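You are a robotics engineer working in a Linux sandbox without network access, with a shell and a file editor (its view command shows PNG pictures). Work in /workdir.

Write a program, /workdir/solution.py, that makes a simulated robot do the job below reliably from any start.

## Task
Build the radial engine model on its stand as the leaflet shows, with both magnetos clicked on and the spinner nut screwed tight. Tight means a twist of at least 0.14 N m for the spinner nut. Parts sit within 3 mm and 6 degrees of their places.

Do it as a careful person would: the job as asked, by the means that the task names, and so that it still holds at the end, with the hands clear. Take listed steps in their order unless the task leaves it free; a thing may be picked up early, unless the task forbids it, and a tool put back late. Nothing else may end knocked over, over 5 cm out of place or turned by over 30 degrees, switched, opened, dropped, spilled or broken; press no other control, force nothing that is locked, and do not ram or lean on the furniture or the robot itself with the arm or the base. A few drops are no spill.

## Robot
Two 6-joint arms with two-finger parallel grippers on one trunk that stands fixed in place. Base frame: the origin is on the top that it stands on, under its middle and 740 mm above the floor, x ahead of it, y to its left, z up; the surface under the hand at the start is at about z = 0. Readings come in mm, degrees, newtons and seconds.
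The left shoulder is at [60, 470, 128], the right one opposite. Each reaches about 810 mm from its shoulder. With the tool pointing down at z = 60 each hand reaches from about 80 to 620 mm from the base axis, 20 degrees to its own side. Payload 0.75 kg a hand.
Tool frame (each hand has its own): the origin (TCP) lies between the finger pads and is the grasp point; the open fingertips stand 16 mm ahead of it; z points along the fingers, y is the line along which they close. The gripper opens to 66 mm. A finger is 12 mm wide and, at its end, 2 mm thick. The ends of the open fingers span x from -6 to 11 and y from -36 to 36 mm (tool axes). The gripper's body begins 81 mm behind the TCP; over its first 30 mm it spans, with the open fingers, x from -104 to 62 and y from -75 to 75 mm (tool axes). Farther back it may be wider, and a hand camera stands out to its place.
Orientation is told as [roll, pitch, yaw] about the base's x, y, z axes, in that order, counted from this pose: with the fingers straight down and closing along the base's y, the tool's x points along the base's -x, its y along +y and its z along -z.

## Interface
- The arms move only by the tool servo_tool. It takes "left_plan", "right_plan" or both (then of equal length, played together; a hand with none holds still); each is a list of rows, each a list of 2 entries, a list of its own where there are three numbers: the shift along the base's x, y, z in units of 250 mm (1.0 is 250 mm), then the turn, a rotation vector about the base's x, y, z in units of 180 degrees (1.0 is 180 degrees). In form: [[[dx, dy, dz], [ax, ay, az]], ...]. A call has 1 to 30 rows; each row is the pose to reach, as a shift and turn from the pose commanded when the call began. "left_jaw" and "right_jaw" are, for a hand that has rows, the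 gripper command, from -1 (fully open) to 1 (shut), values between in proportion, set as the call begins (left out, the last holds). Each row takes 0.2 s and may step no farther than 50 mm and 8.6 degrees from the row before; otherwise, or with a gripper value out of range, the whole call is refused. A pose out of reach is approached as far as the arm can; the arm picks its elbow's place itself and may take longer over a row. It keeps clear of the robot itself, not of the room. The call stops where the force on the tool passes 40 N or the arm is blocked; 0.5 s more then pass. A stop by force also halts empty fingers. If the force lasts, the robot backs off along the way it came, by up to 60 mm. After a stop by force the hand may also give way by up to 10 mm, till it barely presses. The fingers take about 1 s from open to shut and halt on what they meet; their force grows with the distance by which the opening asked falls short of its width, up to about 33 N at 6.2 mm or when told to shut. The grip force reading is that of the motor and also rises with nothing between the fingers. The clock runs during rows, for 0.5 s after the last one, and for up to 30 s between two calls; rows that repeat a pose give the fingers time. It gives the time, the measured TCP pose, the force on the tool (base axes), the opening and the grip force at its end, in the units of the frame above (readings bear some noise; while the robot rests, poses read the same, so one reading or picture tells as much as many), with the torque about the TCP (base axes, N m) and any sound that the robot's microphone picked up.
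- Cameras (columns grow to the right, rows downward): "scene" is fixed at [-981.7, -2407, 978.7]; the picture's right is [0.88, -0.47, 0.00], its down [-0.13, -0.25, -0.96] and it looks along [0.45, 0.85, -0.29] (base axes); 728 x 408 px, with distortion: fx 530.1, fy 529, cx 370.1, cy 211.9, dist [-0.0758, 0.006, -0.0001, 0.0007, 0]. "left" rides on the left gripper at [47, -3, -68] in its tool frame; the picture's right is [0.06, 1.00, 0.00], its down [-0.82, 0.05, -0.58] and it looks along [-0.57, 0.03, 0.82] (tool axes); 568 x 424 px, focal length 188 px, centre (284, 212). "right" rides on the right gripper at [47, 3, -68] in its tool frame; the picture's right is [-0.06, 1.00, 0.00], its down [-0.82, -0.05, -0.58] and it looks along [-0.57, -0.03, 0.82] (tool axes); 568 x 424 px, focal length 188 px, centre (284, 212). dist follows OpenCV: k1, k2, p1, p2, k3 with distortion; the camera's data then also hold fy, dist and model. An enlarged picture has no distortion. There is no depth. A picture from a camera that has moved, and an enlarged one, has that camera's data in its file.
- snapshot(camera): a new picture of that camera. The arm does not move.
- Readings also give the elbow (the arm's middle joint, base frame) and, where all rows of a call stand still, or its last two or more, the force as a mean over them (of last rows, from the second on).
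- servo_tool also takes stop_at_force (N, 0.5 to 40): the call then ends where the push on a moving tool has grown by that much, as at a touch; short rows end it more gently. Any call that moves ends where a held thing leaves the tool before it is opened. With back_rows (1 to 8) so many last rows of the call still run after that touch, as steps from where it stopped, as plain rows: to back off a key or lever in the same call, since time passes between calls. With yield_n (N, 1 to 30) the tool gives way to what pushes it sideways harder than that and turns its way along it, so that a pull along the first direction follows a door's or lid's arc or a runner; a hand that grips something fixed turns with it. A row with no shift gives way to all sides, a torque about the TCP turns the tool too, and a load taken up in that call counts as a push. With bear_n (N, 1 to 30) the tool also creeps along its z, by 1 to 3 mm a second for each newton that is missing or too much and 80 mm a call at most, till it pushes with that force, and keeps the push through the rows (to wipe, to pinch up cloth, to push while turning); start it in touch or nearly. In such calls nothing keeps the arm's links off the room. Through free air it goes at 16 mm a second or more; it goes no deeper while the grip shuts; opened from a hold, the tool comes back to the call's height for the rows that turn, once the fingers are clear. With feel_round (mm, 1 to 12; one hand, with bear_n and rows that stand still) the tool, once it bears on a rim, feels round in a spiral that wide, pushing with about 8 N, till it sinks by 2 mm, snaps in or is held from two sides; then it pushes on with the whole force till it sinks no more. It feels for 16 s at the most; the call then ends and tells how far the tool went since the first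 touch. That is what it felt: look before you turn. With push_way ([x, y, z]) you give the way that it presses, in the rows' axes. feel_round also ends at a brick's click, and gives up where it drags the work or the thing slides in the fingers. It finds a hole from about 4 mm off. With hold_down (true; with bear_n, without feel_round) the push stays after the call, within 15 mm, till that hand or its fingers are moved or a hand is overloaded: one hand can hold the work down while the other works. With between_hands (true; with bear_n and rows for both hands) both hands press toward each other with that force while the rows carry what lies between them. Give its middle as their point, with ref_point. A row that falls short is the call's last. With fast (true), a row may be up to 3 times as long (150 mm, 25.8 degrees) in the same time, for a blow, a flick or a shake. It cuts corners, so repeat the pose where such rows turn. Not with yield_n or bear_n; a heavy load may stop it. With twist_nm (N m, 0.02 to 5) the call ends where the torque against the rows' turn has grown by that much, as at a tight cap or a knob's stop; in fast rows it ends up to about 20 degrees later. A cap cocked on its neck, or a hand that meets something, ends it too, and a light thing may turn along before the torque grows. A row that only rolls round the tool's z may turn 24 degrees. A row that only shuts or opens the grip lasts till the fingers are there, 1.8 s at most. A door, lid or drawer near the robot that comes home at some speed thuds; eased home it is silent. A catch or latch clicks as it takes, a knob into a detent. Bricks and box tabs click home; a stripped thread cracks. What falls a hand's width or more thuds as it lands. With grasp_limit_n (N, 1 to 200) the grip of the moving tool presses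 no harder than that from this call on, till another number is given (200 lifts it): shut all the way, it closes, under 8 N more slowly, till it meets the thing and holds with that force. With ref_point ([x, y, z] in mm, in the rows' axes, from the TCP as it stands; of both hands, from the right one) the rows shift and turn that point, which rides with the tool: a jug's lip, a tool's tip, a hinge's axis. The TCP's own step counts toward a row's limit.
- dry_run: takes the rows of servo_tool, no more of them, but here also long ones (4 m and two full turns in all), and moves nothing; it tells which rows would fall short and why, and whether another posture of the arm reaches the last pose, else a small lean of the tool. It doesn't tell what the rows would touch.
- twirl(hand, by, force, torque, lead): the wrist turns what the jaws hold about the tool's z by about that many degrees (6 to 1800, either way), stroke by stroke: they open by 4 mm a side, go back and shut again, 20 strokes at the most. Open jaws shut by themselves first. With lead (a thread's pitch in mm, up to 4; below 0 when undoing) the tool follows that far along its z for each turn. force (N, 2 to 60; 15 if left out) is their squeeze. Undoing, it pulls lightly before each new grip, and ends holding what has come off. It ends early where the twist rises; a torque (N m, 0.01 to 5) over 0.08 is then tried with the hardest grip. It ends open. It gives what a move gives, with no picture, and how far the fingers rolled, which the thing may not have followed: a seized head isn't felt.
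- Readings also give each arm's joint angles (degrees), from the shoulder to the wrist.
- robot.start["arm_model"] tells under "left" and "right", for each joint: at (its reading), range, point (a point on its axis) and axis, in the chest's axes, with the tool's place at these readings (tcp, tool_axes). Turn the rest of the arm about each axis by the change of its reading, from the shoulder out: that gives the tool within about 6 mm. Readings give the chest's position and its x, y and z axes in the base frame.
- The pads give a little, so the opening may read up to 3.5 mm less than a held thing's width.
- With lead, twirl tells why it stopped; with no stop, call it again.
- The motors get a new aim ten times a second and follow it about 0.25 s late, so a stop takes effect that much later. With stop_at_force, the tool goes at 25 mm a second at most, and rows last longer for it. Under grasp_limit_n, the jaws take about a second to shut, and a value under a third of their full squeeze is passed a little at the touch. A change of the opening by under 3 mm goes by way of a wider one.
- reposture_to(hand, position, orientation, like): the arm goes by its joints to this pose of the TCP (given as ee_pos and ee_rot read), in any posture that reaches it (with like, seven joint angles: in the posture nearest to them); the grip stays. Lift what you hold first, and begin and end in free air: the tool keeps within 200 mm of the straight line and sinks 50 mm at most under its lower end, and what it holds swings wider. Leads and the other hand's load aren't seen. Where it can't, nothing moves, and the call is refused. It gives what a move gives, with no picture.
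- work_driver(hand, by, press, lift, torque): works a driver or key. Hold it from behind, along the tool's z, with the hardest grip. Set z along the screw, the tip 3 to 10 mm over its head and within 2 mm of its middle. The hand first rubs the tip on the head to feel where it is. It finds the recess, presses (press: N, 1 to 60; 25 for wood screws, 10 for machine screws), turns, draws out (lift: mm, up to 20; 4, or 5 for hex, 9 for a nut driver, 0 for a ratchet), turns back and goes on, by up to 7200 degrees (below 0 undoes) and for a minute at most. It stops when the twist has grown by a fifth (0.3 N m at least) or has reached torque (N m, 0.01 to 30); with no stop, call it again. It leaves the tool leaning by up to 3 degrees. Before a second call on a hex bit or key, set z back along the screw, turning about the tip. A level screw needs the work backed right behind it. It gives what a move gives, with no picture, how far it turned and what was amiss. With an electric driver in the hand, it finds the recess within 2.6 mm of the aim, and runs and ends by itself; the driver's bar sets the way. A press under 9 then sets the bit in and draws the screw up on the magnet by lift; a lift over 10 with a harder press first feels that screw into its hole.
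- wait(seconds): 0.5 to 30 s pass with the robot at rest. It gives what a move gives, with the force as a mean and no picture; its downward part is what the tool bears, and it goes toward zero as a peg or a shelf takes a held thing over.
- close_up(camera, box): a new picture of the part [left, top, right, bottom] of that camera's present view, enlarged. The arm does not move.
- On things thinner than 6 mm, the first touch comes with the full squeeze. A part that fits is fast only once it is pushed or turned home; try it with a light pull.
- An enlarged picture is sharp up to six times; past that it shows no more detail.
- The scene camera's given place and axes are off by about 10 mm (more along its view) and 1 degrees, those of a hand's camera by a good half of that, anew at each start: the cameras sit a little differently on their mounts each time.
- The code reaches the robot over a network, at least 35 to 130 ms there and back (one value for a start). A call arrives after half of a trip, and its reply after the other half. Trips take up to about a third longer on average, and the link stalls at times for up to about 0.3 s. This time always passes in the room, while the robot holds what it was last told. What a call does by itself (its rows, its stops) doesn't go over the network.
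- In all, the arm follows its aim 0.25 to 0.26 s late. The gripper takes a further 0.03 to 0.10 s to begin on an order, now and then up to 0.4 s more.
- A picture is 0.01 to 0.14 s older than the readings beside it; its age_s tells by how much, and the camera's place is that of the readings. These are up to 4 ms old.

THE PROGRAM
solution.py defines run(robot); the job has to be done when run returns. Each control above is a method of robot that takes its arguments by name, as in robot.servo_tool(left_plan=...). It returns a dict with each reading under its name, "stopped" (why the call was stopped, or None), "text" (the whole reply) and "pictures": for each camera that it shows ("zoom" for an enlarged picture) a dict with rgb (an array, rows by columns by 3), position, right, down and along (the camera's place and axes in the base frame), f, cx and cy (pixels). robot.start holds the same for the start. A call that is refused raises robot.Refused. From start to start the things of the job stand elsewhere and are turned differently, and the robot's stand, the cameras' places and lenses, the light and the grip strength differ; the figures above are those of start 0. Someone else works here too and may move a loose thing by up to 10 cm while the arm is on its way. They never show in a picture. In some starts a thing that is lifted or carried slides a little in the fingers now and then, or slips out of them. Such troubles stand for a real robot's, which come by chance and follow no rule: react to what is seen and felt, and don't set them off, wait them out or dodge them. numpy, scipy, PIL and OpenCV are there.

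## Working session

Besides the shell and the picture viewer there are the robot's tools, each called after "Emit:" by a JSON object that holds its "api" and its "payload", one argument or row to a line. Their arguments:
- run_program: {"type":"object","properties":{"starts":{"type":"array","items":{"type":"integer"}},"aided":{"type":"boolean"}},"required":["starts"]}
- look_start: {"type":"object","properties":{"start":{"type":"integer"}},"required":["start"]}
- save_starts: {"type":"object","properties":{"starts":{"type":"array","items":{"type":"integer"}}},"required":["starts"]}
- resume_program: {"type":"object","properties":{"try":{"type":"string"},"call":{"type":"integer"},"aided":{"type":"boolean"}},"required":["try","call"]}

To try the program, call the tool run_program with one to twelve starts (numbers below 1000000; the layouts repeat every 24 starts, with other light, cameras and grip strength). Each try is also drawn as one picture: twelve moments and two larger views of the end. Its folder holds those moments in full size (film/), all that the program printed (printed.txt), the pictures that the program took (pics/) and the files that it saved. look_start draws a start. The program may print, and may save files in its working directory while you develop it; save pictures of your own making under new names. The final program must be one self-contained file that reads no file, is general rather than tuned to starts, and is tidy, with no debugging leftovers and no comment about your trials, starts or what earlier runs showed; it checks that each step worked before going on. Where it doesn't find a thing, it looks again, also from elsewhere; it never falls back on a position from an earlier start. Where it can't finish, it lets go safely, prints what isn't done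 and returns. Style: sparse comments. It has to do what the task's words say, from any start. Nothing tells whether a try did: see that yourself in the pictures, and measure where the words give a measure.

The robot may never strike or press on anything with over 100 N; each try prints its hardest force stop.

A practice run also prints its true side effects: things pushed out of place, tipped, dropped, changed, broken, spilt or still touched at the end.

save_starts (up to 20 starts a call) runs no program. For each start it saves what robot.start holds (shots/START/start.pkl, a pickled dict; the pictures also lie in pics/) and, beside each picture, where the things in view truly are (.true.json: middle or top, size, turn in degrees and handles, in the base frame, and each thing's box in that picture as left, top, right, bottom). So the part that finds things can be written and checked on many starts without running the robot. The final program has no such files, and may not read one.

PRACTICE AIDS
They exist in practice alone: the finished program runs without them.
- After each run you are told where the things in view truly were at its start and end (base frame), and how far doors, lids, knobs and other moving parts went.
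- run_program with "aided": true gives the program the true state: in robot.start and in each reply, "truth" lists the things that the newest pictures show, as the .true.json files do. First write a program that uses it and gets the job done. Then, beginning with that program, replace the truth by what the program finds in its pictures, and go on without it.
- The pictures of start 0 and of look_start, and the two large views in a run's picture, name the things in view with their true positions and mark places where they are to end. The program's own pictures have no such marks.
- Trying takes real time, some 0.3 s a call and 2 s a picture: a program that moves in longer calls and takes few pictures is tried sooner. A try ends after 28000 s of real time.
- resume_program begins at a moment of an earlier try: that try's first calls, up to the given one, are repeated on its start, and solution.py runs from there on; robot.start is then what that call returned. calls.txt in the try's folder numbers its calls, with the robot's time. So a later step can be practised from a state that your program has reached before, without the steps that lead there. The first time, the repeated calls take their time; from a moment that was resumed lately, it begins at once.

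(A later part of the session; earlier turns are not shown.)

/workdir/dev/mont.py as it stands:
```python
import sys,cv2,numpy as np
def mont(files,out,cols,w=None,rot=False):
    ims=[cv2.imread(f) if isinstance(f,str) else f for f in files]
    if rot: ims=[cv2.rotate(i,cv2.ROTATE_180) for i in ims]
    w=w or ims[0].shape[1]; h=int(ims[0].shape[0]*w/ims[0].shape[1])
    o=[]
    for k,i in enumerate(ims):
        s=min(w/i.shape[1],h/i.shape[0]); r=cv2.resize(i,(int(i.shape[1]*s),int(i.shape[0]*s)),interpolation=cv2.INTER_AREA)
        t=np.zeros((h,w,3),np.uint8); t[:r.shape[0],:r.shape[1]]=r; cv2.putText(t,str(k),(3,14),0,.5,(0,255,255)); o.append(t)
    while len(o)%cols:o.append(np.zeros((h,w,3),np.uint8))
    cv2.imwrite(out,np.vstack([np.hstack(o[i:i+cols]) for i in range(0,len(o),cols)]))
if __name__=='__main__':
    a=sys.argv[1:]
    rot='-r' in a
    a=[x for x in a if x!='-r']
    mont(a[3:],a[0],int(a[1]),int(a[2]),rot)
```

```bash
cd /workdir/dev; cat src/75_plan* src/80_work*
```

```text
# ---------------------------------------------------------------- planning

Plan = collections.namedtuple("Plan", "cost arm grip source taken target given", defaults=[None] * 6)
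RELEASE = 7.0  # how much wider than a part the fingers open at the least to let it go
OWN_BODY = Shape()  # the room round an arm's foot that the robot keeps its fingers out of
OWN_BODY.solid([np.add(corner, 73 * (cosine * out + sine * UP))
                for corner in itertools.product((-30, 30), (-22, 22), (-20, 67))
                for out in radial(around(16)) for cosine, sine, _ in radial([0, 30, 60])])


def approach(place, tool):
    """The poses through which the hand comes to a place and leaves it, from near to far."""
    if place.raised:
        return [shift(z=z) @ tool for z in np.linspace(18, place.kind.over, 3)]
    return [shift(z=18) @ tool, shift(z=18) @ tool @ shift(z=38 / tool[2, 2])]


def strain(arm, poses, gap, obstacles, spare):
    """How awkward a run of tool poses is; infinite where the arm cannot take them with that much to spare."""
    leeway = min(arm.leeway(pose) for pose in poses)
    if leeway < 3 * spare - 1:
        return np.inf
    joints = [arm.joints_for(pose) for pose in poses]
    balls = np.vstack([arm.balls(q, hand_balls(gap)) for q in joints])
    balls[:, 3] *= 1.02 + 0.08 * spare
    as_read = shift(*-arm.shoulder[:2]) @ arm.forward(joints[0]) @ inv(poses[0])
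    room = clearance(balls, obstacles + [(OWN_BODY, as_read)], 8)
    if room < 1.3 * spare - 1:
        return np.inf
    return 8 / (leeway + 3) + (8 - room) ** 2 / 16 + (joints[0][5] / 170) ** 2 + (joints[0][3] / 50) ** 2


def sweep(arm, axis, hold, way):
    """By how many degrees, up to 300, a hand can turn the nut that it holds so: way is -1 to screw it on."""
    last = arm.joints_for(axis @ inv(hold))
    for angle in range(0, 300, 5):
        pose = axis @ turn(z=way * (angle + 5)) @ inv(hold)
        if arm.leeway(pose) < 0 or abs(arm.joints_for(pose) - last).max() > 30:
            break
        last = arm.joints_for(pose)
    return angle


def free_places(bench, kind, but):
    """Clear places on the table between the arms, the handiest first."""
    middle, size = bench.leaflet[1, 3], norm(kind.shape.corners[:, :2], axis=1).max()
    obstacles = [(shape, inv(pose)) for shape, pose in bench.scenery(but)]
    rated = []
    for x, y in itertools.product(range(130, 450, 20), middle + np.arange(-260, 261, 20)):
        room = clearance(np.array([[x, y, 8, size]]), obstacles, 45)
        if room > 10:
            rated.append((max(norm(arm.shoulder[:2] - (x, y)) for arm in bench.arms) - 2 * room, x, y))
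    places = []
    for _, x, y in sorted(rated):
        if all(np.hypot(x - a, y - b) > 60 for a, b in places):
            places.append((x, y))
    return [[Thing(kind, flat(x, y, yaw)) for yaw in range(0, kind.period or 1, 45)] for x, y in places[:8]]


class Planner:
    """Weighs the ways to bring parts of one kind from place to place, with the bench as it is now."""

    def __init__(self, bench, kind, moving=None):
        self.bench, self.kind, self.moving = bench, kind, moving
        self.ways = sorted(itertools.product(bench.arms, kind.grips), key=lambda way: way[1].cost)
        self.in_hand = next((Grip(inv(arm.hold), arm.grip.width) for arm in bench.arms if arm.held), None)
        self.effort = functools.cache(self.effort)
        self.seats = bench.free_seats(kind)
        if kind is CYLINDER and len(self.seats) == len(kind.seats):
            del self.seats[1:]
        self.due = not any(map(bench.free_seats, KINDS[:KINDS.index(kind)]))

    def effort(self, arm, grip, place):
        """How awkward it is to hold the part so at this place, and which of the part's turns is best."""
        obstacles = self.bench.obstacles(arm, [place, self.moving], parked=True)
        spread, rest = (grip.spread, 0) if place.seat is None else (RELEASE, max(self.kind.rest - 3, 0))
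        planned, options = grip is not self.in_hand, []
        for k, turned in enumerate(self.kind.turns):
            tool = place.pose @ turned @ grip.tool
            poses = [shift(z=rest) @ tool, *approach(place, tool)]
            needed = poses[:3] if self.kind is CYLINDER else poses
            cost = strain(arm, poses if planned else needed, grip.width + spread, obstacles, planned)
            if place.seat is not None and cost < np.inf:
                tipped = min(arm.leeway(needed[-1] @ turn(y=pitch)) for pitch in (-3, 3))
                cost += 4 * (planned and tipped < -1) + self.bench.snags[arm, grip]
                if self.kind is SPINNER:
                    stroke = sweep(arm, place.pose @ turned @ shift(z=13), inv(grip.tool), -1)
                    cost += 6 - stroke / 50 if stroke >= (120 if planned else 90) else np.inf
            options.append((cost + self.bench.snags[arm, grip, place, k], k))
        return min(options)

    def easiest(self, ways, sources, targets):
        best = Plan(np.inf)
        for arm, grip in ways:
            cost, chosen = grip.cost, []
            for places in (sources, targets):
                place, k = None, 0
                if places and cost < best.cost:
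                    place = min(places, key=lambda place: self.effort(arm, grip, place)[0])
                    effort, k = self.effort(arm, grip, place)
                    cost += effort
                chosen += [place, k]
            if cost < best.cost:
                best = Plan(cost, arm, grip, *chosen)
        return best

    def stopovers(self):
        """Places on the table from which there is a way to a seat, each with the part's handiest turns."""
        for places in free_places(self.bench, self.kind, [self.moving]):
            costs = [self.easiest(self.ways, [place], self.seats).cost for place in places]
            for most in (min(costs) + 2, 100) if min(costs) < np.inf else ():
                yield [place for place, cost in zip(places, costs) if cost < most]

    def onward(self, ways, sources, direct=True):
        """The easiest way to the most awkward seat that is to be had, or else to a stopover."""
        plans = [self.easiest(ways, sources, [seat]) for seat in self.seats if direct and self.due]
        plans.sort(key=lambda plan: -plan.cost if plan.cost < 5 else plan.cost)
        for plan in itertools.chain(plans, (self.easiest(ways, sources, places) for places in self.stopovers())):
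            if plan.arm:
                return plan
        raise Trouble(f"no way was found to mount the {self.kind.name}")


# ---------------------------------------------------------------- handling

NUDGES = EYE, EYE, flat(0.8, 0, 1.5), flat(-0.8, 0, -1.5), flat(0.5, 1), flat(-0.5, -1)
CREEP = 1.8  # how far a hand drifts forward as it comes down, over the sine of its lean
PITCH = 1.25  # of the spinner nut's thread
ROUND_NUT = 43.0  # the opening at which the fingers turn freely round it
TIGHT, TIGHT_ENOUGH = 0.22, 0.17  # N m: the twist aimed at, and the least that will do where the fingers slip


def pick(bench, kind):
    """Takes up the handiest loose part of a kind; one that sits badly on the stand comes first."""
    sources = [thing for thing in bench.loose(kind) if thing.raised][:1] or bench.loose(kind)
    planner = Planner(bench, kind, sources[0] if len(sources) == 1 else None)
    plan = planner.onward(planner.ways, sources)
    arm, grip, thing, taken = plan.arm, plan.grip, plan.source, plan.taken
    note("PICK", kind.name, plan.cost, arm.name, grip.cost, thing.pose[:2, 3], "relay" * (plan.target.seat is None))  #dbg
    bench.snags[arm, grip, thing, taken] += 3
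    tool = thing.pose @ kind.turns[taken] @ grip.tool
    out = norm(tool[:2, 3] - bench.use(arm).shoulder[:2])
    if out < 200:
        bench.travel(arm, parking(arm), grip.width + grip.spread)
        if not all(arm.allows(pose) for pose in (tool, *approach(thing, tool))):
            bench.snags[arm, grip, thing, taken] = np.inf
            raise Trouble(f"the {kind.name} lies too near the robot")
    bench.travel(arm, approach(thing, tool)[-1], grip.width + grip.spread)
    if thing.raised:
        see_stand(bench, arm)
    score, seen = (see_seated if thing.raised else see_lying)(bench, arm, thing)
    change = untwist(inv(thing.pose) @ seen)
    if score < (FAINT if norm(change[:2]) < 3 else SEEN):
        bench.lose(thing)
        raise Trouble(f"the {kind.name} is not where it was")
    thing.pose = seen
    if norm(change[:3]) > 8 or abs(change[5]) > 8:
        bench.snags[arm, grip, thing, taken] -= 3
        return
    tool = seen @ kind.turns[taken] @ grip.tool
    way = approach(thing, tool)[-1 if out < 155 else 0:]  # beside the arm's foot there is no room to settle low
    arm.glide(shift(z=12) @ way[0], rest=0)
    arm.settle(way[0], PAD, 0.075 * grip.spread)
    arm.glide(tool, step=5, start=way[0])
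    miss = untwist(inv(tool) @ arm.pose())  #dbg
    if arm.pose()[2, 3] - tool[2, 3] > 5:
        arm.glide(*way)
        raise Trouble(f"the fingers did not get round the {kind.name}")
    arm.jaws(0)
    note("  grasp", miss, untwist(inv(tool) @ arm.pose()), arm.gap, arm.reading("gripper_force"))  #dbg
    if not 0.7 * grip.width < arm.gap < grip.width + 4:
        arm.jaws(max(arm.gap, grip.width) + grip.spread)
        arm.glide(*way)
        if not thing.raised:
            bench.lose(thing)
        raise Trouble(f"the fingers did not shut on the {kind.name} as they should")
    hold = inv(arm.pose()) @ seen @ kind.turns[taken]
    hold[1, 3] = inv(grip.tool)[1, 3]
    arm.held, arm.grip, arm.hold = thing, grip, shift(*PAD) @ turn(x=grip.roll) @ shift(*-PAD) @ hold
    arm.misses = 0
    arm.glide(*way, rest=1)
    see_held(bench, arm)


def height_over(arm, goal):
    return arm.held.kind.height(arm.pose() @ arm.hold, goal)


def lower(arm, goal, start, end, step, **options):
    """Moves the held part from one height over its goal to another; gives the height it has got to."""
    start, end = (goal @ shift(z=z) @ inv(arm.hold) for z in (start, end))
    arm.glide(end, step=step, start=start, **options)
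    note("  lower", (inv(goal) @ end @ arm.hold)[2, 3], untwist(inv(goal) @ arm.pose() @ arm.hold), arm.reading("force"), arm.gap)  #dbg
    return height_over(arm, goal)


def wiggle(arm, goal, aim):
    """Frees a part that jams on the shaft by circling it a little; gives the height it has got to."""
    circles = [flat(1.2 * cosine, 1.2 * sine, 3 * cosine * sine, aim) for cosine, sine, _ in radial(range(0, 720, 45))]
    arm.play([arm.joints_for(goal @ step @ inv(arm.hold)) for step in circles + [shift(z=aim)] * 3])
    note("  wiggle", aim, untwist(inv(goal) @ arm.pose() @ arm.hold), arm.reading("force"))  #dbg
    return height_over(arm, goal)


def let_go(bench, arm, pose):
    """Opens the fingers as wide as there is room, and leaves the part at that pose."""
    thing, obstacles = arm.held, bench.obstacles(arm, [arm.held])
    gaps = arm.grip.width + np.array([22, 16, 11, RELEASE])
    rooms = np.array([clearance(arm.balls(arm.joints(), hand_balls(gap)), obstacles, 3) for gap in gaps])
    thing.pose, arm.held = pose, None
    arm.jaws(gaps[np.argmax(rooms > rooms[-1] - 0.3)])
    way = approach(thing, arm.pose())
    arm.glide(shift(z=8) @ arm.pose(), step=4, rest=0)
    arm.glide(*way, step=15)
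    arm.anchor(0.5)


def set_down(bench, arm, goal):
    place = Thing(arm.held.kind, goal)
    bench.travel(arm, approach(place, goal @ inv(arm.hold))[-1])
    see_held(bench, arm)
    arm.glide(approach(place, goal @ inv(arm.hold))[0], rest=0)
    lower(arm, goal, 18, -2, 3)
    let_go(bench, arm, goal)


def press_home(bench, arm, goal):
    """Presses ever harder on a magneto until it is heard to snap on."""
    depth = -3
    while "snap" not in bench.link.heard and depth > -26 and height_over(arm, goal) < 4:
        lower(arm, goal, depth, depth - 4, 3)
        depth -= 4
    if depth < -3:
        lower(arm, goal, depth, -3, 5, lead=0)
    return "snap" in bench.link.heard


def insert(bench, arm, goal):
    """Lowers the held part onto its seat; tells whether it got there."""
    kind = arm.held.kind
    height = aim = kind.entry + 5
    bottom = kind.rest - 3
    arm.settle(goal @ shift(z=aim) @ inv(arm.hold), moved(arm.hold, kind.key), 0.35)
    bench.link.heard = ""
    while aim > bottom and height < aim + 6:
        start, aim = aim, aim - 15 if aim > bottom + 20 else bottom
        height = lower(arm, goal, start, aim, 2.5 if start > kind.entry else 4)
        if kind.on_shaft and aim + 6 < height < kind.entry - 0.5:
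            height = wiggle(arm, goal, aim)
    if kind is MAGNETO:
        return press_home(bench, arm, goal)
    for _ in range(3):
        see_held(bench, arm, goal)
        off = untwist(inv(goal) @ arm.pose() @ arm.hold)
        note("  down", kind.name, height_over(arm, goal), off)  #dbg
        if height_over(arm, goal) > kind.rest + {CYLINDER: 4, SPINNER: 5.5}.get(kind, 2.5):
            return False
        if not kind.period or (abs(off[5]) < 2 and norm(off[3:5]) < 5):
            if kind is IGNITION:  # so that the opening fingers do not sink onto its tube
                lower(arm, goal, bottom, 0, 3, lead=0)
            return kind is not SPINNER or start_thread(arm, goal)
        lower(arm, goal, kind.rest + 2, bottom, 2)
    return False


def spin(arm, seat, hold, start, end):
    """Turns the hand about the shaft, from one angle and height to another."""
    steps = np.linspace(start, end, int(abs(end[0] - start[0]) / 6.5) + 2)[1:]
    return arm.play([arm.joints_for(seat @ flat(0, 0, *step) @ inv(hold)) for step in steps])


def start_thread(arm, goal):
    """Gives the spinner nut its first stroke; false if a light pull then shows that it is still loose."""
    yaw = -sweep(arm, goal @ shift(z=SPINNER.rest + 6), arm.hold, -1)
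    turned, height = goal @ turn(z=yaw), SPINNER.rest + PITCH * yaw / 360
    if spin(arm, goal, arm.hold, (0, SPINNER.rest - 3), (yaw, height - 2)):
        before = height_over(arm, turned)
        if lower(arm, turned, height - 2, height + 6, 2) > before + 3.5:
            spin(arm, goal, arm.hold, (yaw, height + 6), (0, 20))
            return False
        lower(arm, turned, height + 6, height, 3, lead=0)
        arm.jaws(ROUND_NUT)
        spin(arm, goal, arm.hold, (yaw, height), (0, height + 3))
    return True


def mount(bench, arm, place, turned):
    """Puts the held part on its seat. It stays in the hand if the stand has been moved or the part has slid."""
    thing, kind, seat, planned = arm.held, place.kind, place.seat @ turned, arm.hold
    over = place.pose @ turned @ shift(z=kind.over) @ inv(arm.hold)
    if not kind.on_shaft:
        rise, back = max(150 - seat[2, 3] - kind.over, 0), -radial(arm.heading(over[:3, 3]))
        lookout = bench.first_clear(arm, (shift(*(far * back + rise * UP)) @ over for far in (0, 30, 60, 90) if rise))
        bench.travel(arm, over if lookout is None else lookout)
        if norm((see_stand(bench, arm) @ seat - place.pose)[:2, 3]) > 5:
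            return
    bench.travel(arm, over)
    while True:
        arm.glide(bench.stand @ seat @ shift(z=kind.entry + 18) @ inv(planned), step=7)
        see_held(bench, arm)
        goal = see_stand(bench, arm) @ seat
        if arm.misses == len(NUDGES):
            raise Trouble(f"the {kind.name} does not go onto its seat")
        if norm((goal - place.pose)[:2, 3]) > 8 or tilt_of(inv(planned) @ arm.hold) > 7:
            return
        creep = CREEP * kind.on_shaft * arm.pose()[:2, 2]
        if insert(bench, arm, shift(*-creep) @ goal @ NUDGES[arm.misses]):
            break
        arm.misses += 1
    thing.seat = place.seat
    let_go(bench, arm, bench.stand @ seat @ shift(z=6 * (kind is SPINNER)))
    if kind not in (MAGNETO, SPINNER):
        check_seated(bench, arm, thing)


def check_seated(bench, arm, thing):
    doubts = []
    for seen in itertools.islice(sightings(bench, arm, thing), 2):
        off = inv(thing.pose) @ seen
        askew = tilt_of(off) > 5 or (thing.kind.period and abs(yaw_of(off)) > 4)
        if norm(off[:2, 3]) < 2.6 and off[2, 3] < 3 and not askew:
            return
        doubts.append(seen)
    if not doubts:
        bench.lose(thing)
        raise Trouble(f"the {thing.kind.name} is not on the stand")
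    thing.pose, thing.seat = doubts[0], None
    raise Trouble(f"the {thing.kind.name} does not sit right")


def deliver(bench, arm):
    """Mounts the held part, or lays it where it can be taken better."""
    kind, planner = arm.held.kind, Planner(bench, arm.held.kind, arm.held)
    plan = planner.onward([(arm, planner.in_hand)], [], direct=arm.misses < len(NUDGES))
    note("DELIVER", plan.cost, plan.target.pose[:3, 3])  #dbg
    if plan.target.seat is None:
        if planner.due and planner.easiest([(arm, arm.grip)], [], planner.seats).arm:
            bench.snags[arm, arm.grip] += 4
        set_down(bench, arm, plan.target.pose @ kind.turns[plan.given])
    else:
        mount(bench, arm, plan.target, kind.turns[plan.given])


def work_on(bench, kind, done, steps):
    """Takes up and delivers parts of a kind, from whatever state the last step has left, until done."""
    last = Trouble(f"the {kind.name} could not be mounted")
    while bench.holder() or not done():
        if not steps:
            raise last
        steps -= 1
        checkpoint(bench)  #dbg
        try:
            if bench.holder():
                check_held(bench, bench.holder())
                deliver(bench, bench.holder())
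                continue
            search(bench, kind)
            if bench.loose(kind):
                pick(bench, kind)
            else:
                last, steps = Trouble(f"no {kind.name} was found"), 0
        except Trouble as trouble:
            note("TROUBLE", trouble)  #dbg
            print(f"Setback: {trouble}.")
            last = trouble


def add_part(bench, kind):
    free = len(bench.free_seats(kind))
    work_on(bench, kind, lambda: len(bench.free_seats(kind)) < free, 16)


def make_room(bench):
    """Lays the propeller aside if it lies so near the stand that the cylinders would bar the way to it."""
    def clear():
        return all(norm((thing.pose - bench.stand)[:2, 3]) > 142 for thing in bench.loose(PROPELLER))

    with contextlib.suppress(Trouble):
        work_on(bench, PROPELLER, clear, 3)


def screw(arm, seat, grip, height):
    """Turns the spinner nut down from that height, stroke by stroke, until it is tight; gives the last twist."""
    hold, yaw, turned, twists = inv(grip.tool), 0, 0, [0] * 4

    def turn_by(angle, sink=0.0):
        nonlocal yaw, height
        start, yaw, height = (yaw, height), yaw + angle, max(height - sink, 0)
        if not spin(arm, seat, hold, start, (yaw, height)):
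            raise Trouble("the hand was stopped while it turned the spinner nut")
        note("  turn", angle, height, untwist(inv(seat @ turn(z=yaw)) @ arm.pose() @ hold), arm.reading("wrist_torque"), arm.gap)  #dbg
        if arm.gap < 0.7 * grip.width:
            raise Trouble("the fingers have slipped off the spinner nut")
        return arm.reading("wrist_torque")[2]

    def tight():
        return np.mean(twists[-2:]) > TIGHT or np.mean(twists[-5:]) > TIGHT_ENOUGH

    friction = np.mean([turn_by(-10) for _ in range(6)])
    while not tight():
        if turned > 360 * (SPINNER.rest + 3) / PITCH:
            raise Trouble("the spinner nut does not come tight")
        arm.anchor(0.5)
        turn_by(sweep(arm, seat @ flat(0, 0, yaw, height), hold, 1))
        arm.jaws(0)
        room = max(sweep(arm, seat @ flat(0, 0, yaw, height), hold, -1), 5)
        while room and not tight():
            angle = min(room, 100 if height > 2.5 else 12 if max(twists[-2:]) < 0.4 * TIGHT else 6)
            twists.append(turn_by(-angle, PITCH * angle / 360) - friction)
            room, turned = room - angle, turned + angle
        arm.jaws(ROUND_NUT)
    note("TIGHT", friction, np.array(twists[-10:]), turned)  #dbg
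    turn_by(-yaw, -3)
    return np.mean(twists[-2:])


def straighten(bench):
    """Takes a blade of the propeller loosely between the fingers and swings it towards its place."""
    propeller = bench.mounted(PROPELLER)
    plan = Planner(bench, PROPELLER, propeller).easiest(itertools.product(bench.arms, BLADE_GRIPS), [propeller], [])
    if not plan.arm:
        raise Trouble("the propeller has turned, and its blades are out of reach")
    arm, grip, tool = bench.use(plan.arm), plan.grip, PROPELLER.turns[plan.taken] @ plan.grip.tool
    bench.travel(arm, shift(z=50) @ propeller.pose @ tool, grip.width + 22)
    seat, off = see_stand(bench, arm) @ propeller.seat, see_propeller(bench, arm)
    rest = off - np.clip(off, -30, 30)
    arm.settle(seat @ flat(0, 0, off, 20) @ tool, PAD, 1)
    arm.glide(seat @ turn(z=off) @ tool, step=5)
    arm.jaws(grip.width + 1)
    spin(arm, seat, inv(tool), (off, 0), (rest, 0))
    note("  swung", off, untwist(inv(seat) @ arm.pose() @ inv(tool)), arm.gap, arm.reading("gripper_force"))  #dbg
    arm.held, arm.grip = propeller, grip
    let_go(bench, arm, bench.stand @ propeller.seat @ turn(z=rest))


def tighten(bench):
    checkpoint(bench)  #dbg
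    nut = bench.mounted(SPINNER)
    planner = Planner(bench, SPINNER, nut)
    plan = planner.easiest(planner.ways, [], [Thing(SPINNER, bench.stand @ nut.seat, nut.seat)])
    if not plan.arm:
        raise Trouble("the spinner nut is out of reach")
    arm, grip, turned = plan.arm, plan.grip, nut.seat @ SPINNER.turns[plan.given]
    for swings_left in range(5, -1, -1):
        bench.travel(bench.use(arm), bench.stand @ turned @ shift(z=35) @ grip.tool, ROUND_NUT)
        if abs(see_propeller(bench, arm)) < 3.5 or not swings_left:
            break
        straighten(bench)
    seat = see_stand(bench, arm) @ turned
    height = nut_height(bench, arm, nut)
    ready = seat @ shift(z=height + 12) @ grip.tool
    if norm((arm.pose() - ready)[:3, 3]) > 35:
        bench.travel(arm, shift(z=23) @ ready, ROUND_NUT)
    arm.glide(ready, rest=0)
    arm.settle(ready, PAD, 0.5)
    arm.glide(shift(z=-12) @ ready, step=4, start=ready)
    try:
        torque = screw(arm, seat, grip, height)
    finally:
        arm.held, arm.grip = nut, grip
        let_go(bench, arm, bench.stand @ nut.seat)
    if nut_height(bench, arm, nut) > 2.8:
        raise Trouble("the spinner nut is not screwed home")
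    if abs(see_propeller(bench, arm)) > 5.5:
        raise Trouble("the propeller has turned out of its place")
    return torque


def nut_height(bench, arm, nut):
    for seen in sightings(bench, arm, nut):
        return np.clip(seen[2, 3] - nut.seat[2, 3], 0, SPINNER.rest)
    bench.lose(nut)
    raise Trouble("the spinner nut is not on the shaft")


def build(bench):
    for kind in KINDS:
        while bench.free_seats(kind):
            if kind is CYLINDER:
                make_room(bench)
            add_part(bench, kind)
    print(f"The engine is built, and the spinner nut is tightened to about {tighten(bench):.2f} N m.")


def prepare(bench):
    calibrate(bench)
    survey(bench)


def persist(step, bench):
    for tries_left in (3, 2, 1, 0):
        try:
            return step(bench)
        except Trouble as trouble:
            note("TROUBLE", trouble)  #dbg
            if not tries_left:
                raise
            print(f"Setback: {trouble}.")


def withdraw(bench):
    """Lays down whatever a hand still holds, and takes the hands clear."""
    for arm in bench.arms:
        check_held(bench, arm)
        if arm.held:
            kind, planner = arm.held.kind, Planner(bench, arm.held.kind, arm.held)
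            plan = planner.easiest([(arm, planner.in_hand)], [], sum(free_places(bench, kind, [arm.held]), []))
            if plan.target is None:
                raise Trouble(f"there is no place to lay the {kind.name} down")
            set_down(bench, arm, plan.target.pose @ kind.turns[plan.given])
        bench.park(arm)


def run(robot):
    bench = Bench(robot)
    try:
        persist(prepare, bench)
        persist(build, bench)
    except Trouble as trouble:
        missing = [f"mounting the {kind.name}" for kind in KINDS if bench.stand is None or bench.free_seats(kind)]
        print(f"Stopped: {trouble}. Not done: {', '.join([*missing, 'tightening the spinner nut'])}.")
    try:
        persist(withdraw, bench)
    except Trouble as trouble:
        print(f"The hands are not clear: {trouble}.")
```

```bash
cd /workdir/dev; awk -F'[c ]' '$2>=380 && $2<=423' ../runs/034_start66/notes.txt | grep -v 'no way' | cut -c1-200 | head -80; tail -5 ../runs/034_start66/notes.txt; sort ../runs/034_start66/printed.txt | uniq -c
```

```text
[c380 v102 t792]    settle [ 0.41 -0.71  2.09] 0.66 [ 0.17  0.6  -0.21 -0.13  0.24  0.23]
[c382 v102 t796]   grasp [0.88 0.06 0.9  0.08 0.01 0.1 ] [ 1.03 -0.33  1.16  0.15 -0.1   0.28] 13.00 21.9
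[c384 v103 t798]   held ignition ring 13.00 0.80 [ 0.29  0.46  0.25  0.12 -0.38 -0.04]
[c384 v103 t798] DELIVER 2.30 [328.34  79.06  59.4 ]
[c386 v104 t803]   stand (0.36417785, 679) 0.66 [ 0.06  0.09 -0.01  0.16  0.17 -0.13]
[c389 v105 t808]   held ignition ring 13.00 0.58 [ 0.17  0.15 -0.12 -0.16  0.11 -0.14]
[c390 v106 t808]   stand (0.34268394, 488) 0.64 [ 0.04  0.41 -0.53  0.11  0.15  0.42]
[c390 v106 t808]    settle [ 2.46  0.99 -7.41] 0.59 [-0.07 -0.32 -1.   -0.24  1.82  0.49]
[c391 v106 t812]    settle [0.03 0.62 0.14] 0.13 [-0.03  0.1  -0.18 -0.08  0.18  0.05]
[c392 v106 t816]    settle [-0.19 -1.64 -1.62] 0.24 [ 0.23 -0.17  0.03 -0.21 -0.05  0.17]
[c393 v106 t820]    settle [ 1.12 -0.53 -0.55] 0.24 [-0.02 -0.34  0.51  0.2  -0.16 -0.3 ]
[c394 v106 t824]    settle [ 0.53 -0.87  2.15] 0.21 [ 0.15 -0.16  0.74 -0.12 -0.74  0.21]
[c395 v106 t828]    settle [ 0.02  0.08 -1.06] 0.13 [ 0.02  0.06 -0.33 -0.12  0.36  0.15]
[c396 v106 t831]   lower -3.00 [ 0.74 -0.64  0.03 -0.11 -0.08 -0.11] [2.  3.9 8.9] 13.00
[c397 v107 t831]   held ignition ring 13.00 0.55 [-0.01  0.03  0.09 -0.07  0.5  -0.12]
[c397 v107 t831]   down ignition ring -0.08 [ 0.76 -0.61 -0.08 -0.08  0.41  0.03]
[c398 v107 t832]   lower -0.00 [ 0.94 -0.54 -0.18 -0.1  -0.39 -0.13] [3.1 6.7 7.6] 13.00
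[c402 v108 t838]   seated ignition ring 0.58 [ 0.64 -0.32 -0.8  -0.71  2.75 -0.53]
[c402 v108 t838] PICK magneto 4.11 right 2.42 [ 343.79 -267.01] 
[c404 v109 t844]   lying magneto 0.86 [-0.45  0.6  -0.94  0.03 -0.06  4.73]
[c405 v109 t845]    settle [  0.2    0.29 -10.71] 0.36 [-0.02 -1.66 -1.02  0.35  2.99 -0.55]
[c406 v109 t849]    settle [ 0.46 -0.45  2.33] 0.62 [-0.16  0.44 -0.13  1.36  0.16 -1.6 ]
[c408 v109 t853]   grasp [ 0.42 -0.14  0.34 -0.06 -0.1   0.39] [ 0.68 -0.16  0.54 -0.05 -0.19  0.03] 14.80 22.0
[c410 v110 t855]   held magneto 14.80 0.84 [-0.24  0.37  0.76 -0.03  0.15 -0.05]
[c410 v110 t855] DELIVER 1.59 [328.8  107.96  67.3 ]
[c412 v111 t860]   stand (0.46232775, 439) 0.69 [ 0.25 -0.17 -0.43  0.03  0.02 -0.54]
[c415 v112 t864]   held magneto 14.80 0.84 [ 0.21 -0.05 -0.25  0.16  0.22 -0.08]
[c416 v113 t864]   stand (0.47486448, 467) 0.69 [-0.02  0.47 -0.39  0.15  0.06  0.1 ]
[c416 v113 t864]    settle [ -0.82  -1.27 -16.03] 0.15 [ 0.14 -0.1  -2.87 -0.53  2.75  0.95]
[c417 v113 t868]    settle [-1.44 -0.96 -4.54] 0.45 [ 0.08 -0.03 -0.7  -0.01  0.36 -0.03]
[c418 v113 t872]    settle [-0.47 -0.11  0.35] 0.19 [ 0.03 -0.04  0.19 -0.01 -0.34 -0.04]
[c419 v113 t874]   > servo_tool None heard: snap
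[c419 v113 t874]   lower -3.00 [ 0.15 -0.23  0.17 -0.21 -0.35  0.  ] [1.4 0.2 6. ] 14.80
[c423 v113 t916] real s 1531.14 cpu 347.31 rss 321
[c422 v113 t879] TROUBLE no way was found to mount the magneto
[c422 v113 t879] TROUBLE no way was found to mount the magneto
[c422 v113 t879] TROUBLE no way was found to mount the magneto
[c422 v113 t879] TROUBLE no way was found to mount the magneto
[c423 v113 t916] real s 1531.14 cpu 347.31 rss 321
     67 Setback: no way was found to mount the magneto.
      1 Stopped: no way was found to mount the magneto. Not done: mounting the magneto, mounting the gear housing, mounting the brass spacer, mounting the propeller, mounting the spinner nut, tightening the spinner nut.
```

```bash
cd /workdir/dev; cat src/27_kinds* src/60_bench* src/70_survey*; cat off.py
```

```text
# Colours, as ranges of log(red / blue), of the tint from green to purple, and of the log brightness over the ground.
BLACK = (-0.12, 0.25), (-0.04, 0.05), (-9, -0.4)
GREY = (-0.12, 0.2), (-0.02, 0.04), (-0.45, 9)
CHROME = (-0.12, 0.45), (-0.08, 0.04), (-0.6, 9)  # it mirrors the mat and the wood
BLUE = (-0.45, -0.16), (-0.07, 0.02), (-0.4, 9)
BRASS = (0.6, 1.6), (-0.5, -0.2), (-9, 9)
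COPPER = (0.58, 1.4), (-0.17, 0.02), (-9, 9)
BROWN = (0.35, 0.8), (0.03, 0.13), (-9, 0)
RED = (0.8, 2.0), (0.28, 0.8), (-9, 9)

PAD = np.array([4.0, 0.0, 11.0])  # where the fingers press, in tool axes


class Grip:
    """The tool's pose in a part's axes, the part's width there, and how much another grip is preferred.

    spread is how much wider than the part the fingers open to take it, roll how far they tip it as they shut.
    """

    def __init__(self, tool, width, cost=0.0, spread=12.0, roll=0.0):
        self.tool, self.width, self.cost, self.spread, self.roll = tool, width, cost, spread, roll


class Kind:
    """A kind of part.

    seats are its places on the stand. It is lowered onto one from the height over, first meets the stand
    at the height entry and is let go at the height rest. spots are points on it with their colours, period
    is the turn after which it looks the same (0 if it is round), marks are the edges that tell how a nearly
    round part is turned, and key is the mouth of its hole.
    """

    def __init__(self, name, shape, seats, heights, grips, spots, period=0, marks=None, key=(0, 0, 0)):
        self.name, self.shape, self.seats = name, shape, seats
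        self.over, self.entry, self.rest = heights
        self.grips, self.spots, self.period, self.marks, self.key = grips, spots, period, marks, key
        self.turns = [turn(z=yaw) for yaw in range(0, 360, period or 15)]
        cells = np.unique(shape.corners // 6, axis=0, return_index=True)[1]
        points = np.vstack([shape.corners[cells], shape.points[::5], [solid[1] for solid in shape.solids]])
        self.balls = np.c_[points, np.ones(len(points))]
        self.on_shaft = self.entry > 15

    def height(self, pose, seat):
        return (moved(inv(seat) @ pose, self.key) - self.key)[2]


class Thing:
    """A part at a pose, with its seat on the stand if it is mounted there."""

    def __init__(self, kind, pose, seat=None):
        self.kind, self.pose, self.seat = kind, pose, seat

    @property
    def raised(self):
        return self.pose[2, 3] > 18


def grips(x, y, tips, width, yaws, leans=(-30, -20, -10, 0, 10, 20, 28, 36), rolls=(0,), cost=0.0):
    """Ways to hold a part at x, y with the fingertips at that height on it."""
    heights = [tips + 5 * abs(sine) + (15.6 - PAD[2]) * cosine for cosine, sine, _ in radial(leans)]
    return [Grip(shift(x, y, z + abs(roll) / 12) @ pointing(yaw, lean) @ turn(x=roll) @ shift(*-PAD), width,
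                 cost + (lean / 18) ** 2 + abs(roll) / 3 + (12 - spread) / 2, spread, roll)
            for yaw in yaws for roll in rolls for lean, z in zip(leans, heights) for spread in (12, 7)]


def dots(colour, r, z, n):
    return [(colour, point) for point in r * radial(around(n)) + z * UP]


EXHAUST = Kind("exhaust ring", exhaust_shape(), [shift(z=21.8)], (134, 8, 7.5),
               grips(77.9, 0, 2.2, 12, (90, -90)), dots(BROWN, 78, 6, 8))
CYLINDER = Kind("cylinder", cylinder_shape(), [turn(z=90 + 40 * k) @ shift(59.2, 0, 33.9) for k in range(9)],
                (45, 11, 0),
                grips(17, 0, 9, 26.5, (180,)) + grips(17, 0, 9, 26.5, (0,), cost=2)
                + grips(-27, 0, 7, 12, (0, 180), (-20, 0, 20), range(-36, 37, 12), cost=6),
                [(BLACK, (-9, 0, 14)), (BLACK, (-1, 0, 14)), (GREY, (-22, 0, 14)), (GREY, (-33, 0, 14)),
                 (GREY, (18, 7, 18)), (GREY, (18, -7, 18))], 360, key=(-28.2, 0, 7))
CRANKCASE = Kind("front crankcase", crankcase_shape(), [shift(z=51.4)], (104, 86, 0),
                 grips(0, 0, 18.5, 34, range(-45, 46, 15)), dots(BLUE, 32, 14, 6) + dots(BLUE, 10, 28, 2),
                 180, crankcase_marks())
IGNITION = Kind("ignition ring", ignition_shape(), [shift(z=59.4)], (96, 8, 0),
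                grips(0, 52, 10.5, 13, (90, -90)) + grips(0, 51, 11.5, 13, (0, 180), cost=0.5),
                dots(COPPER, 46.7, 3.5, 8) + dots(COPPER, 44.8, 3.5, 16) + dots(COPPER, 48.6, 3.5, 16),
                180, ignition_marks())
MAGNETO = Kind("magneto", magneto_shape(), [shift(x, 0, 67.3) for x in (29, -29)], (40, 7, 0),
               grips(0, 0, 7, 16, (0,)), dots(RED, 4, 11, 4))
GEAR = Kind("gear housing", gear_shape(), [shift(z=81.4)], (74, 56, 0),
            grips(0, 0, 2.5, 37, (0,)), dots(GREY, 8, 21.7, 3) + dots(GREY, 13, 11, 4))
SPACER = Kind("brass spacer", spacer_shape(), [shift(z=103.4)], (52, 34, 0),
              grips(0, 0, 3, 18, (0,)), dots(BRASS, 5.5, 8, 4))
PROPELLER = Kind("propeller", propeller_shape(), [shift(z=115.4)], (40, 22, 0),
                 grips(0, 0, 4, 28, (-27, -14, 0, 14, 27), rolls=(-6, 0, 6))
                 + grips(0, 0, 4, 28, (-39, 39), rolls=(-12, -6, 0, 6, 12), cost=4),
                 [(COPPER, (x, 0, 7)) for x in (-30, 30, -52, 52, -74, 74)], 180)
BLADE_GRIPS = grips(60, 0, 0, 23, (0, 180))
SPINNER = Kind("spinner nut", spinner_shape(), [shift(z=129.4)], (27, 9, 7),
               grips(0, 0, 3.5, 27, (0,)) + grips(3.5, 0, 3.5, 27, (0,), (-30, -20), cost=4), dots(CHROME, 6, 16, 4))
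KINDS = EXHAUST, CYLINDER, CRANKCASE, IGNITION, MAGNETO, GEAR, SPACER, PROPELLER, SPINNER


# ---------------------------------------------------------------- the bench

MARGIN = 14.0  # kept from everything while travelling
FOOT_RADIUS = 105.0
JOINT_WEIGHTS = np.array([7, 7, 5.5, 3.5, 4, 2.5])  # about how far a degree of each joint moves the hand


def block(xs, ys, zs):
    shape = Shape()
    shape.box(xs, ys, zs)
    return shape


def post(*steps):
    shape = Shape()
    for radius, top in steps:
        shape.lathe([(radius, -20), (radius, top)])
    return shape


MAST = post((50, 75), (22, 700))
ARM_FOOT = post((FOOT_RADIUS, 10), (78, 72), (52, 150))
HAND_BLOCK = block((-105, 65), (-76, 76), (-235, 16))
SIDE_WALL = block((-400, 1000), (0, 300), (0, 900))
BACK_WALL = block((0, 300), (-1200, 1200), (0, 900))
CLUTTER = block((-100, 900), (-900, 900), (-300, 38))


class Bench:
    """What is known of the workplace, and how to move through it."""

    def __init__(self, robot):
        self.link = Link(robot)
        self.arms = self.left, self.right = Arm(self.link, "left"), Arm(self.link, "right")
        self.things, self.lost = [], []
        self.snags = collections.Counter()  # what speaks against grasps that were tried before
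        self.stand = self.leaflet = None
        self.wall = self.left.shoulder[1] + FOOT_RADIUS

    def scenery(self, but=()):
        """Shapes and poses of all that stands on the bench."""
        known = [(MAST, EYE), (STAND, self.stand), (LEAFLET, self.leaflet)]
        known += [(ARM_FOOT, shift(*arm.shoulder[:2])) for arm in self.arms]
        known += [(thing.kind.shape, thing.pose) for thing in self.things if thing not in but]
        return [(shape, pose) for shape, pose in known if pose is not None]

    def holder(self):
        return next((arm for arm in self.arms if arm.held), None)

    def loose(self, kind):
        return [thing for thing in self.things if thing.kind is kind and thing.seat is None]

    def mounted(self, kind):
        return next(thing for thing in self.things if thing.kind is kind and thing.seat is not None)

    def free_seats(self, kind):
        return [Thing(kind, self.stand @ seat, seat) for seat in kind.seats
                if not any(thing.seat is seat for thing in self.things)]

    def lose(self, thing):
        self.things.remove(thing)
        self.lost.append(thing)

    def model(self, but=()):
        """The stand with all that is mounted on it."""
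        shape = Shape()
        shape.add(STAND)
        for thing in self.things:
            if thing.seat is not None and thing not in but:
                shape.add(thing.kind.shape, inv(self.stand) @ thing.pose)
        return shape

    def move_stand(self, pose):
        for thing in self.things:
            if thing.raised:
                thing.pose = pose @ inv(self.stand) @ thing.pose
        self.stand = pose

    def obstacles(self, arm, but=(), parked=False):
        other = self.right if arm is self.left else self.left
        back = shift(470) @ turn(y=29) if self.leaflet is None else self.leaflet @ shift(200)
        known = self.scenery(but) + [(SIDE_WALL, shift(y=self.wall)), (BACK_WALL, back),
                                     (HAND_BLOCK, parking(other) if parked else other.pose())]
        return [(shape, inv(pose)) for shape, pose in known]

    def travel(self, arm, goal, gap=None):
        """Goes to a pose round all that is known, with whatever the hand holds."""
        obstacles, hand = self.obstacles(arm, [arm.held]), hand_balls(arm.gap)
        early = gap is not None and clearance(arm.balls(arm.joints(), hand_balls(gap)), obstacles, 50) > 40
        if early:
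            hand = np.vstack([hand, hand_balls(gap)])
        if arm.held:
            load = arm.held.kind.balls
            hand = np.vstack([hand, np.c_[moved(arm.hold, load[:, :3]), load[:, 3]]])
        ways = (route(arm, goal, hand, obstacles, margin) for margin in (MARGIN, 9, 5))
        way = next((way for way in ways if way is not None), None)
        if way is None:
            raise Trouble(f"the {arm.name} hand has no clear way")
        if not arm.go(way, gap if early else None):
            raise Trouble(f"the {arm.name} hand was stopped on its way")
        arm.anchor(0.35)
        if gap is not None and abs(arm.gap - gap) > 2:
            arm.jaws(gap)

    def park(self, arm):
        if norm((arm.pose() - parking(arm))[:3, 3]) > 30:
            self.travel(arm, parking(arm))

    def use(self, arm):
        self.park(self.right if arm is self.left else self.left)
        return arm

    def first_clear(self, arm, poses):
        """The first of these poses that the open hand can take."""
        obstacles, hand = self.obstacles(arm, [arm.held]), hand_balls(WIDEST)
        for pose in poses:
            if arm.leeway(pose) > 2 and clearance(arm.balls(arm.joints_for(pose), hand), obstacles, 25) > 20:
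                return pose
        return None

    def hover(self, arm, point, distance, swing):
        """Goes to look at a point of the table from as steeply above as the arm can get."""
        tries = itertools.product((0, 10, -10, 20, -20, 30, -30, 40, -40), (0, 30, -30, 60, -60, 90, -90))
        pose = self.first_clear(arm, (shift(*point[:2]) @ pointing(arm.heading(point) + swing + yaw, lean)
                                      @ shift(z=-distance)
                                      for lean, yaw in sorted(tries, key=lambda t: abs(t[0]) + abs(t[1]) / 4)))
        if pose is not None:
            self.travel(arm, pose, None if arm.held else WIDEST)
        return pose is not None

    def scan(self, arm, point, distance, swing):
        return [arm.look_wide()] if self.hover(arm, point, distance, swing) else []


def parking(arm):
    return shift(*(arm.shoulder + 250 * radial(5 * arm.side))[:2], 250) @ pointing(5 * arm.side)


def clearance(balls, obstacles, most=MARGIN):
    for shape, back in obstacles:
        most = shape.distance(moved(back, balls[:, :3]), balls[:, 3], most)
    return most


def lowest(balls):
    return (balls[:, 2] - balls[:, 3]).min()


def stations(arm, ends):
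    """Joint angles beside and above the straight way between two others."""
    found = []
    for q in np.linspace(*ends, 3):
        pose = arm.true_pose(q)
        out = (pose[:3, 3] - arm.shoulder) * [1, 1, 0]
        for pull, z in itertools.product((0, 0.3, 0.65, 1), (pose[2, 3] + 15, 130, 190, 250)):
            found.append(arm.joints_for(shift(*(pull * (380 * unit(out) - out) + (z - pose[2, 3]) * UP)) @ pose))
        found += [q + [aside, -back, 0, 0, back, 0] for aside in (-7, 0, 7) for back in (1, 6, 12)]
    return [q for q in found if (q > LOWEST).all() and (q < HIGHEST).all()]


def route(arm, goal, hand, obstacles, margin):
    """The shortest way that keeps the margin, except near its ends, as joint angles; None if there is none."""
    ends = [arm.joints(), arm.joints_for(goal)]
    rooms = [clearance(arm.balls(q, hand), obstacles) - 1 for q in ends]
    obstacles = obstacles + [(CLUTTER, shift(z=max(0, 54 - min(lowest(arm.balls(q, hand)) for q in ends))))]

    def clear(joints):
        needs = [min(margin, *(rooms + 0.15 * norm((q - ends) * JOINT_WEIGHTS, axis=1))) for q in joints]
        swept = np.vstack([arm.balls(q, hand) + [0, 0, 0, need] for q, need in zip(joints, needs)])
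        return clearance(swept, obstacles, 0) >= 0

    def between(a, b):
        return np.linspace(a, b, int(norm((a - b) * JOINT_WEIGHTS) / 12) + 3)

    if clear(between(*ends)):
        return ends[1:]
    nodes = np.array(ends + [q for q in stations(arm, ends) if clear([q])])
    lengths = norm((nodes[:, None] - nodes) * JOINT_WEIGHTS, axis=2) + 40
    checked = set()
    while len(checked) < 250:
        before = dijkstra(lengths, indices=1, return_predecessors=True)[1]
        if before[0] < 0:
            break
        way = [0]
        while way[-1] != 1:
            way.append(before[way[-1]])
        legs = [leg for leg in zip(way, way[1:]) if leg not in checked]
        if not legs:
            return nodes[way[1:]]
        a, b = min(legs, key=lambda leg: lengths[leg])
        checked.add((a, b))
        if not clear(between(nodes[a], nodes[b])):
            lengths[a, b] = lengths[b, a] = 0
    return None


# ---------------------------------------------------------------- keeping track of things

SURVEY = (("left", 170, 70), ("left", 150, 290), ("left", 400, 250), ("left", 480, 470), ("left", 230, 470),
          ("right", 540, -240), ("right", 400, -60), ("right", 170, -60), ("right", 140, -230), ("right", 330, -290))
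PLAIN_TO_FAINT = EXHAUST, CYLINDER, CRANKCASE, IGNITION, PROPELLER, MAGNETO, SPACER, GEAR, SPINNER
FAINT, LIKELY, SEEN, CLEAR = 0.19, 0.24, 0.3, 0.38  # degrees of evidence
HELD, HELD_NUT = (3, 0.6, 3, 2, 6, 2), (3, 0.6, 1.5, 1, 1.5, 2)
STANDING, SEATED = (2, 2, 0.6, 0.1, 0.1, 1.5), (1, 1, 1, 1, 1, 3)


def nearer_arm(bench, point):
    return min(bench.arms, key=lambda arm: norm(arm.shoulder[:2] - point[:2]))


def take_stock(bench, kind, views):
    """Adds the parts of a kind that the views show and that are still missing; doubtful ones get a closer look."""
    missing = len(kind.seats) - sum(thing.kind is kind for thing in bench.things)
    found = find(kind, views, bench.scenery(), missing) if missing else []
    note(kind.name, [(round(float(s), 2), p[:2, 3].round()) for s, p in found[:missing + 1]])  #dbg
    rival = found[missing][0] if len(found) > missing else 0
    sure = []
    for score, pose in found[:missing + 2]:
        if score > max(CLEAR + 0.05, rival + 0.15):
            sure.append((1 + score, pose))
        elif score > LIKELY and sum(s > 0.5 for s, _ in sure) < missing:
            arm = bench.use(nearer_arm(bench, pose[:3, 3]))
            closer = [see_lying(bench, arm, Thing(kind, pose))
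                      for swing in (-30, 30) if bench.hover(arm, pose[:3, 3], 100, swing)]
            sure += [(s, flat(*p[:2, 3], yaw_of(p))) for s, p in best_first(closer)[:1] if s > CLEAR]
    bench.things += [Thing(kind, pose) for _, pose in best_first(sure)[:missing]]


def survey(bench, swing=0):
    views = [view for name, *point in SURVEY for view in bench.scan(bench.use(getattr(bench, name)), point, 240, swing)]
    if bench.leaflet is None:
        bench.leaflet = find_leaflet(views)
        bench.wall = find_wall([view for view in views if view.arm is bench.left], bench.wall)
    for kind in PLAIN_TO_FAINT:
        take_stock(bench, kind, views)


def search(bench, kind):
    """Looks for lost parts where they were, and all over the table if none of this kind is left."""
    while bench.lost:
        thing = bench.lost.pop()
        point = thing.pose[:3, 3]
        arm = bench.use(nearer_arm(bench, point))
        take_stock(bench, thing.kind, [view for swing in (-35, 35) for view in bench.scan(arm, point, 190, swing)])
    for swing in (45, -45):
        if not bench.loose(kind):
            survey(bench, swing)


def see_lying(bench, arm, thing):
    """The evidence that a part lies about where it is thought to, and its exact pose."""
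    kind, scenery = thing.kind, bench.scenery([thing])
    view = arm.look(widened(kind.shape, thing.pose, 10))
    yaws = range(-21, 22, 3) if kind.period and not kind.marks else (0,)
    poses = hunt(view, kind.shape, [thing.pose @ turn(z=yaw) for yaw in yaws], lattice(12, 0.6), scenery)
    poses = [fit_lying([view], kind, pose, scenery, (5, 3, 2, 1.5)) for pose in poses[:3]] or [thing.pose]
    score, pose = best_first((evidence(view, kind, pose, scenery)[0], pose) for pose in poses)[0]  #dbg
    note("  lying", kind.name, score, untwist(inv(thing.pose) @ pose))  #dbg
    show(view, kind.shape, pose)  #dbg
    return best_first((evidence(view, kind, pose, scenery)[0], pose) for pose in poses)[0]


def check_held(bench, arm):
    if arm.held and arm.gap < 2:
        thing, arm.held = arm.held, None
        thing.pose = arm.pose() @ arm.hold
        bench.lose(thing)
        raise Trouble(f"the {thing.kind.name} is not in the fingers")


def see_held(bench, arm, seat=None):
    """Measures how the part sits in the fingers."""
    check_held(bench, arm)
    kind, others = arm.held.kind, [(bench.model(), bench.stand)]
    view = arm.look(widened(kind.shape, arm.pose() @ arm.hold, 8))
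    about, expected = view.tool @ shift(*PAD), view.tool @ arm.hold
    tilts = [(0, pitch) for pitch in range(-30, 31, 3)] + list(itertools.product((-16, -8, 8, 16), range(-12, 13, 6)))
    poses = [about @ turn(*tilt) @ inv(about) @ expected for tilt in tilts]
    poses += [expected @ turn(z=yaw) for yaw in range(-12, 13, 3) if yaw and kind.period]
    steps, slack = lattice(7, 0.5) @ about[:3, [0, 2, 1]].T, HELD_NUT if kind is SPINNER else HELD
    score, pose = pin_down(view, kind, expected, poses, steps, slack, others, seat, about)
    note("  held", kind.name, arm.gap, score, untwist(inv(about) @ pose @ inv(expected) @ about))  #dbg
    show(view, kind.shape, pose, others)  #dbg
    if score > LIKELY:
        arm.hold = inv(view.tool) @ pose


def locate_stand(bench, arm):
    model = bench.model()
    view = arm.look(moved(bench.stand, model.corners))
    others = [(arm.held.kind.shape, view.tool @ arm.hold)] if arm.held else []
    fit = Fit([view], model, bench.stand, STANDING, (4, 2.5, 1.5, 1), others)
    if view.match(model, fit.pose, others)[0] < SEEN:
        view, places = arm.look_wide(), [shift(*step) @ bench.stand for step in lattice(100, 40)]
        for pose in hunt(view, model, places, lattice(20, 2), others)[:1]:
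            fit = Fit([view], model, pose, LYING, (5, 3, 2, 1.5, 1), others)
    note("  stand", view.match(model, fit.pose, others), fit.quality, untwist(inv(bench.stand) @ fit.pose))  #dbg
    show(view, model, fit.pose, others)  #dbg
    if view.match(model, fit.pose, others)[0] < LIKELY:
        return None
    bench.move_stand(flat(*fit.pose[:2, 3], yaw_of(fit.pose)))
    return fit.pose


def see_stand(bench, arm):
    """The stand's pose as this hand sees it from where it is; failing that, it is sought from above."""
    pose = locate_stand(bench, arm)
    if pose is None:
        for swing in (40, -40):
            if bench.hover(arm, bench.stand[:3, 3], 260, swing) and locate_stand(bench, arm) is not None:
                break
        raise Trouble("the stand is not where it was")
    return pose


def see_seated(bench, arm, thing):
    """The evidence for a part that was let go on the stand, and its pose there."""
    kind, model = thing.kind, bench.model([thing])
    view = arm.look(np.vstack([moved(bench.stand, model.corners), moved(thing.pose, kind.shape.corners)]))
    stand = Fit([view], model, bench.stand, STANDING, (4, 2.5, 1.5, 1), [(kind.shape, thing.pose)]).pose
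    expected, seat = stand @ inv(bench.stand) @ thing.pose, stand @ kind.seats[0]
    poses = [expected @ shift(z=z) for z in range(0, kind.entry + 1, 3)]
    poses += [expected @ twist([0, 0, abs(angle) / 3, *angle * axis])
              for angle in (-12, -6, 6, 12) for axis in np.eye(3) if kind.period]
    score, pose = pin_down(view, kind, expected, poses, lattice(3, 0.75), SEATED, [(model, stand)], seat)
    note("  seated", kind.name, score, untwist(inv(expected) @ pose))  #dbg
    show(view, kind.shape, pose, [(model, stand)])  #dbg
    return score, bench.stand @ inv(stand) @ pose


def sightings(bench, arm, thing):
    """The poses at which a part shows on the stand: from here, then from other places."""
    for swing in (0, 60, -60):
        if not swing or bench.hover(arm, thing.pose[:3, 3], 215, swing):
            score, pose = see_seated(bench, arm, thing)
            if score > SEEN:
                yield pose


def see_propeller(bench, arm):
    """Notes how the propeller stands on the shaft; gives its turn away from its place."""
    propeller, shape = bench.mounted(PROPELLER), PROPELLER.shape
    view = arm.look(moved(bench.stand, bench.model().corners))
    seat = Fit([view], bench.model([propeller]), bench.stand, STANDING, (4, 2.5, 1.5, 1)).pose @ propeller.seat
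    off = inv(seat) @ best_turn([view], shape, shape, seat, range(-90, 90))
    note("  propeller", yaw_of(off))  #dbg
    show(view, shape, seat @ off)  #dbg
    propeller.pose = bench.stand @ propeller.seat @ off
    return yaw_of(off)


def widened(shape, pose, by):
    return (moved(pose, shape.corners)[:, None] + by * np.vstack([np.eye(3), -np.eye(3)])).reshape(-1, 3)
import pickle,glob,sys,types
import sol
from sol import *
from mont import mont
class Run:
    def __init__(s,d):
        if not d.startswith('/'): d=sorted(glob.glob('/workdir/runs/'+d+'*'))[0]
        s.dir=d;s.log,s.views,s.extra=pickle.load(open(d+'/log.pkl','rb'))
        st=dict(s.log[0][2])
        if 'arm_model' not in st: st=s.extra['start']
        for k in('left','right'): st['pictures'][k]['rgb']=np.zeros((424,568,3))
        s.link=Link(types.SimpleNamespace(start=st));s.arms={k:Arm(s.link,k) for k in('left','right')}
    def view(s,i,errors=None):
        v=s.views[i];a=s.arms[v['arm']];a.errors=v['errors'] if errors is None else errors[v['arm']];a.errors=np.r_[a.errors,np.zeros(24-len(a.errors))];a.given_mount=v['mount']
        s.link.now={v['arm']+'_finger_gap':v['gap']}
        w=View(dict(v['pic'],rgb=cv2.imdecode(v['png'],1)),a,v['joints']);w.id=i;w.gap=v['gap'];return w
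def draw(v,items=(),k=1,crop=None):
    im=cv2.resize(v.rgb[...,::-1].astype(np.uint8),None,fx=k,fy=k,interpolation=cv2.INTER_CUBIC)
    for it in items:
        P,u,n=v.outline(it[0],it[1],[x for x in items if x is not it])
        if not len(P):continue
        c,st=v.edges_near(u,n,3);w=(st*np.exp(-.5*(c-(u*n).sum(1,keepdims=True))**2)).sum(1)
        for p,ww in zip((u+.5)*k-.5,w): cv2.circle(im,tuple(int(x) for x in p*16),int(9*k+3),(0,255,0) if ww>.3 else (0,0,255),-1,cv2.LINE_AA,4)
    return cv2.rotate(im,cv2.ROTATE_180)
import json,re
def truth(r):
    s=int(re.search(r'start(\d+)',r.dir)[1])%24;T={}
    for f in glob.glob(f'/workdir/shots/{s}/pics/*.true.json'):
        for t in json.load(open(f))['things']: T[(t['name'],tuple(t['centre']))]=t
    return [(t['name'],flat(*t['centre'][:2],t['yaw'])) for t in T.values()]
def bench_at(r,call,check=None):
    """a Bench with the readings of that call and the last checkpoint before it"""
    st=dict(r.log[0][2])
    b=Bench(types.SimpleNamespace(start=st))
    b.link.now=[l[2] for l in r.log[:call+1] if 'left_ee_pos' in l[2]][-1]
    load_state(b,r.extra['check'][check or max(c for c in r.extra['check'] if c<=call)]);return b
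```

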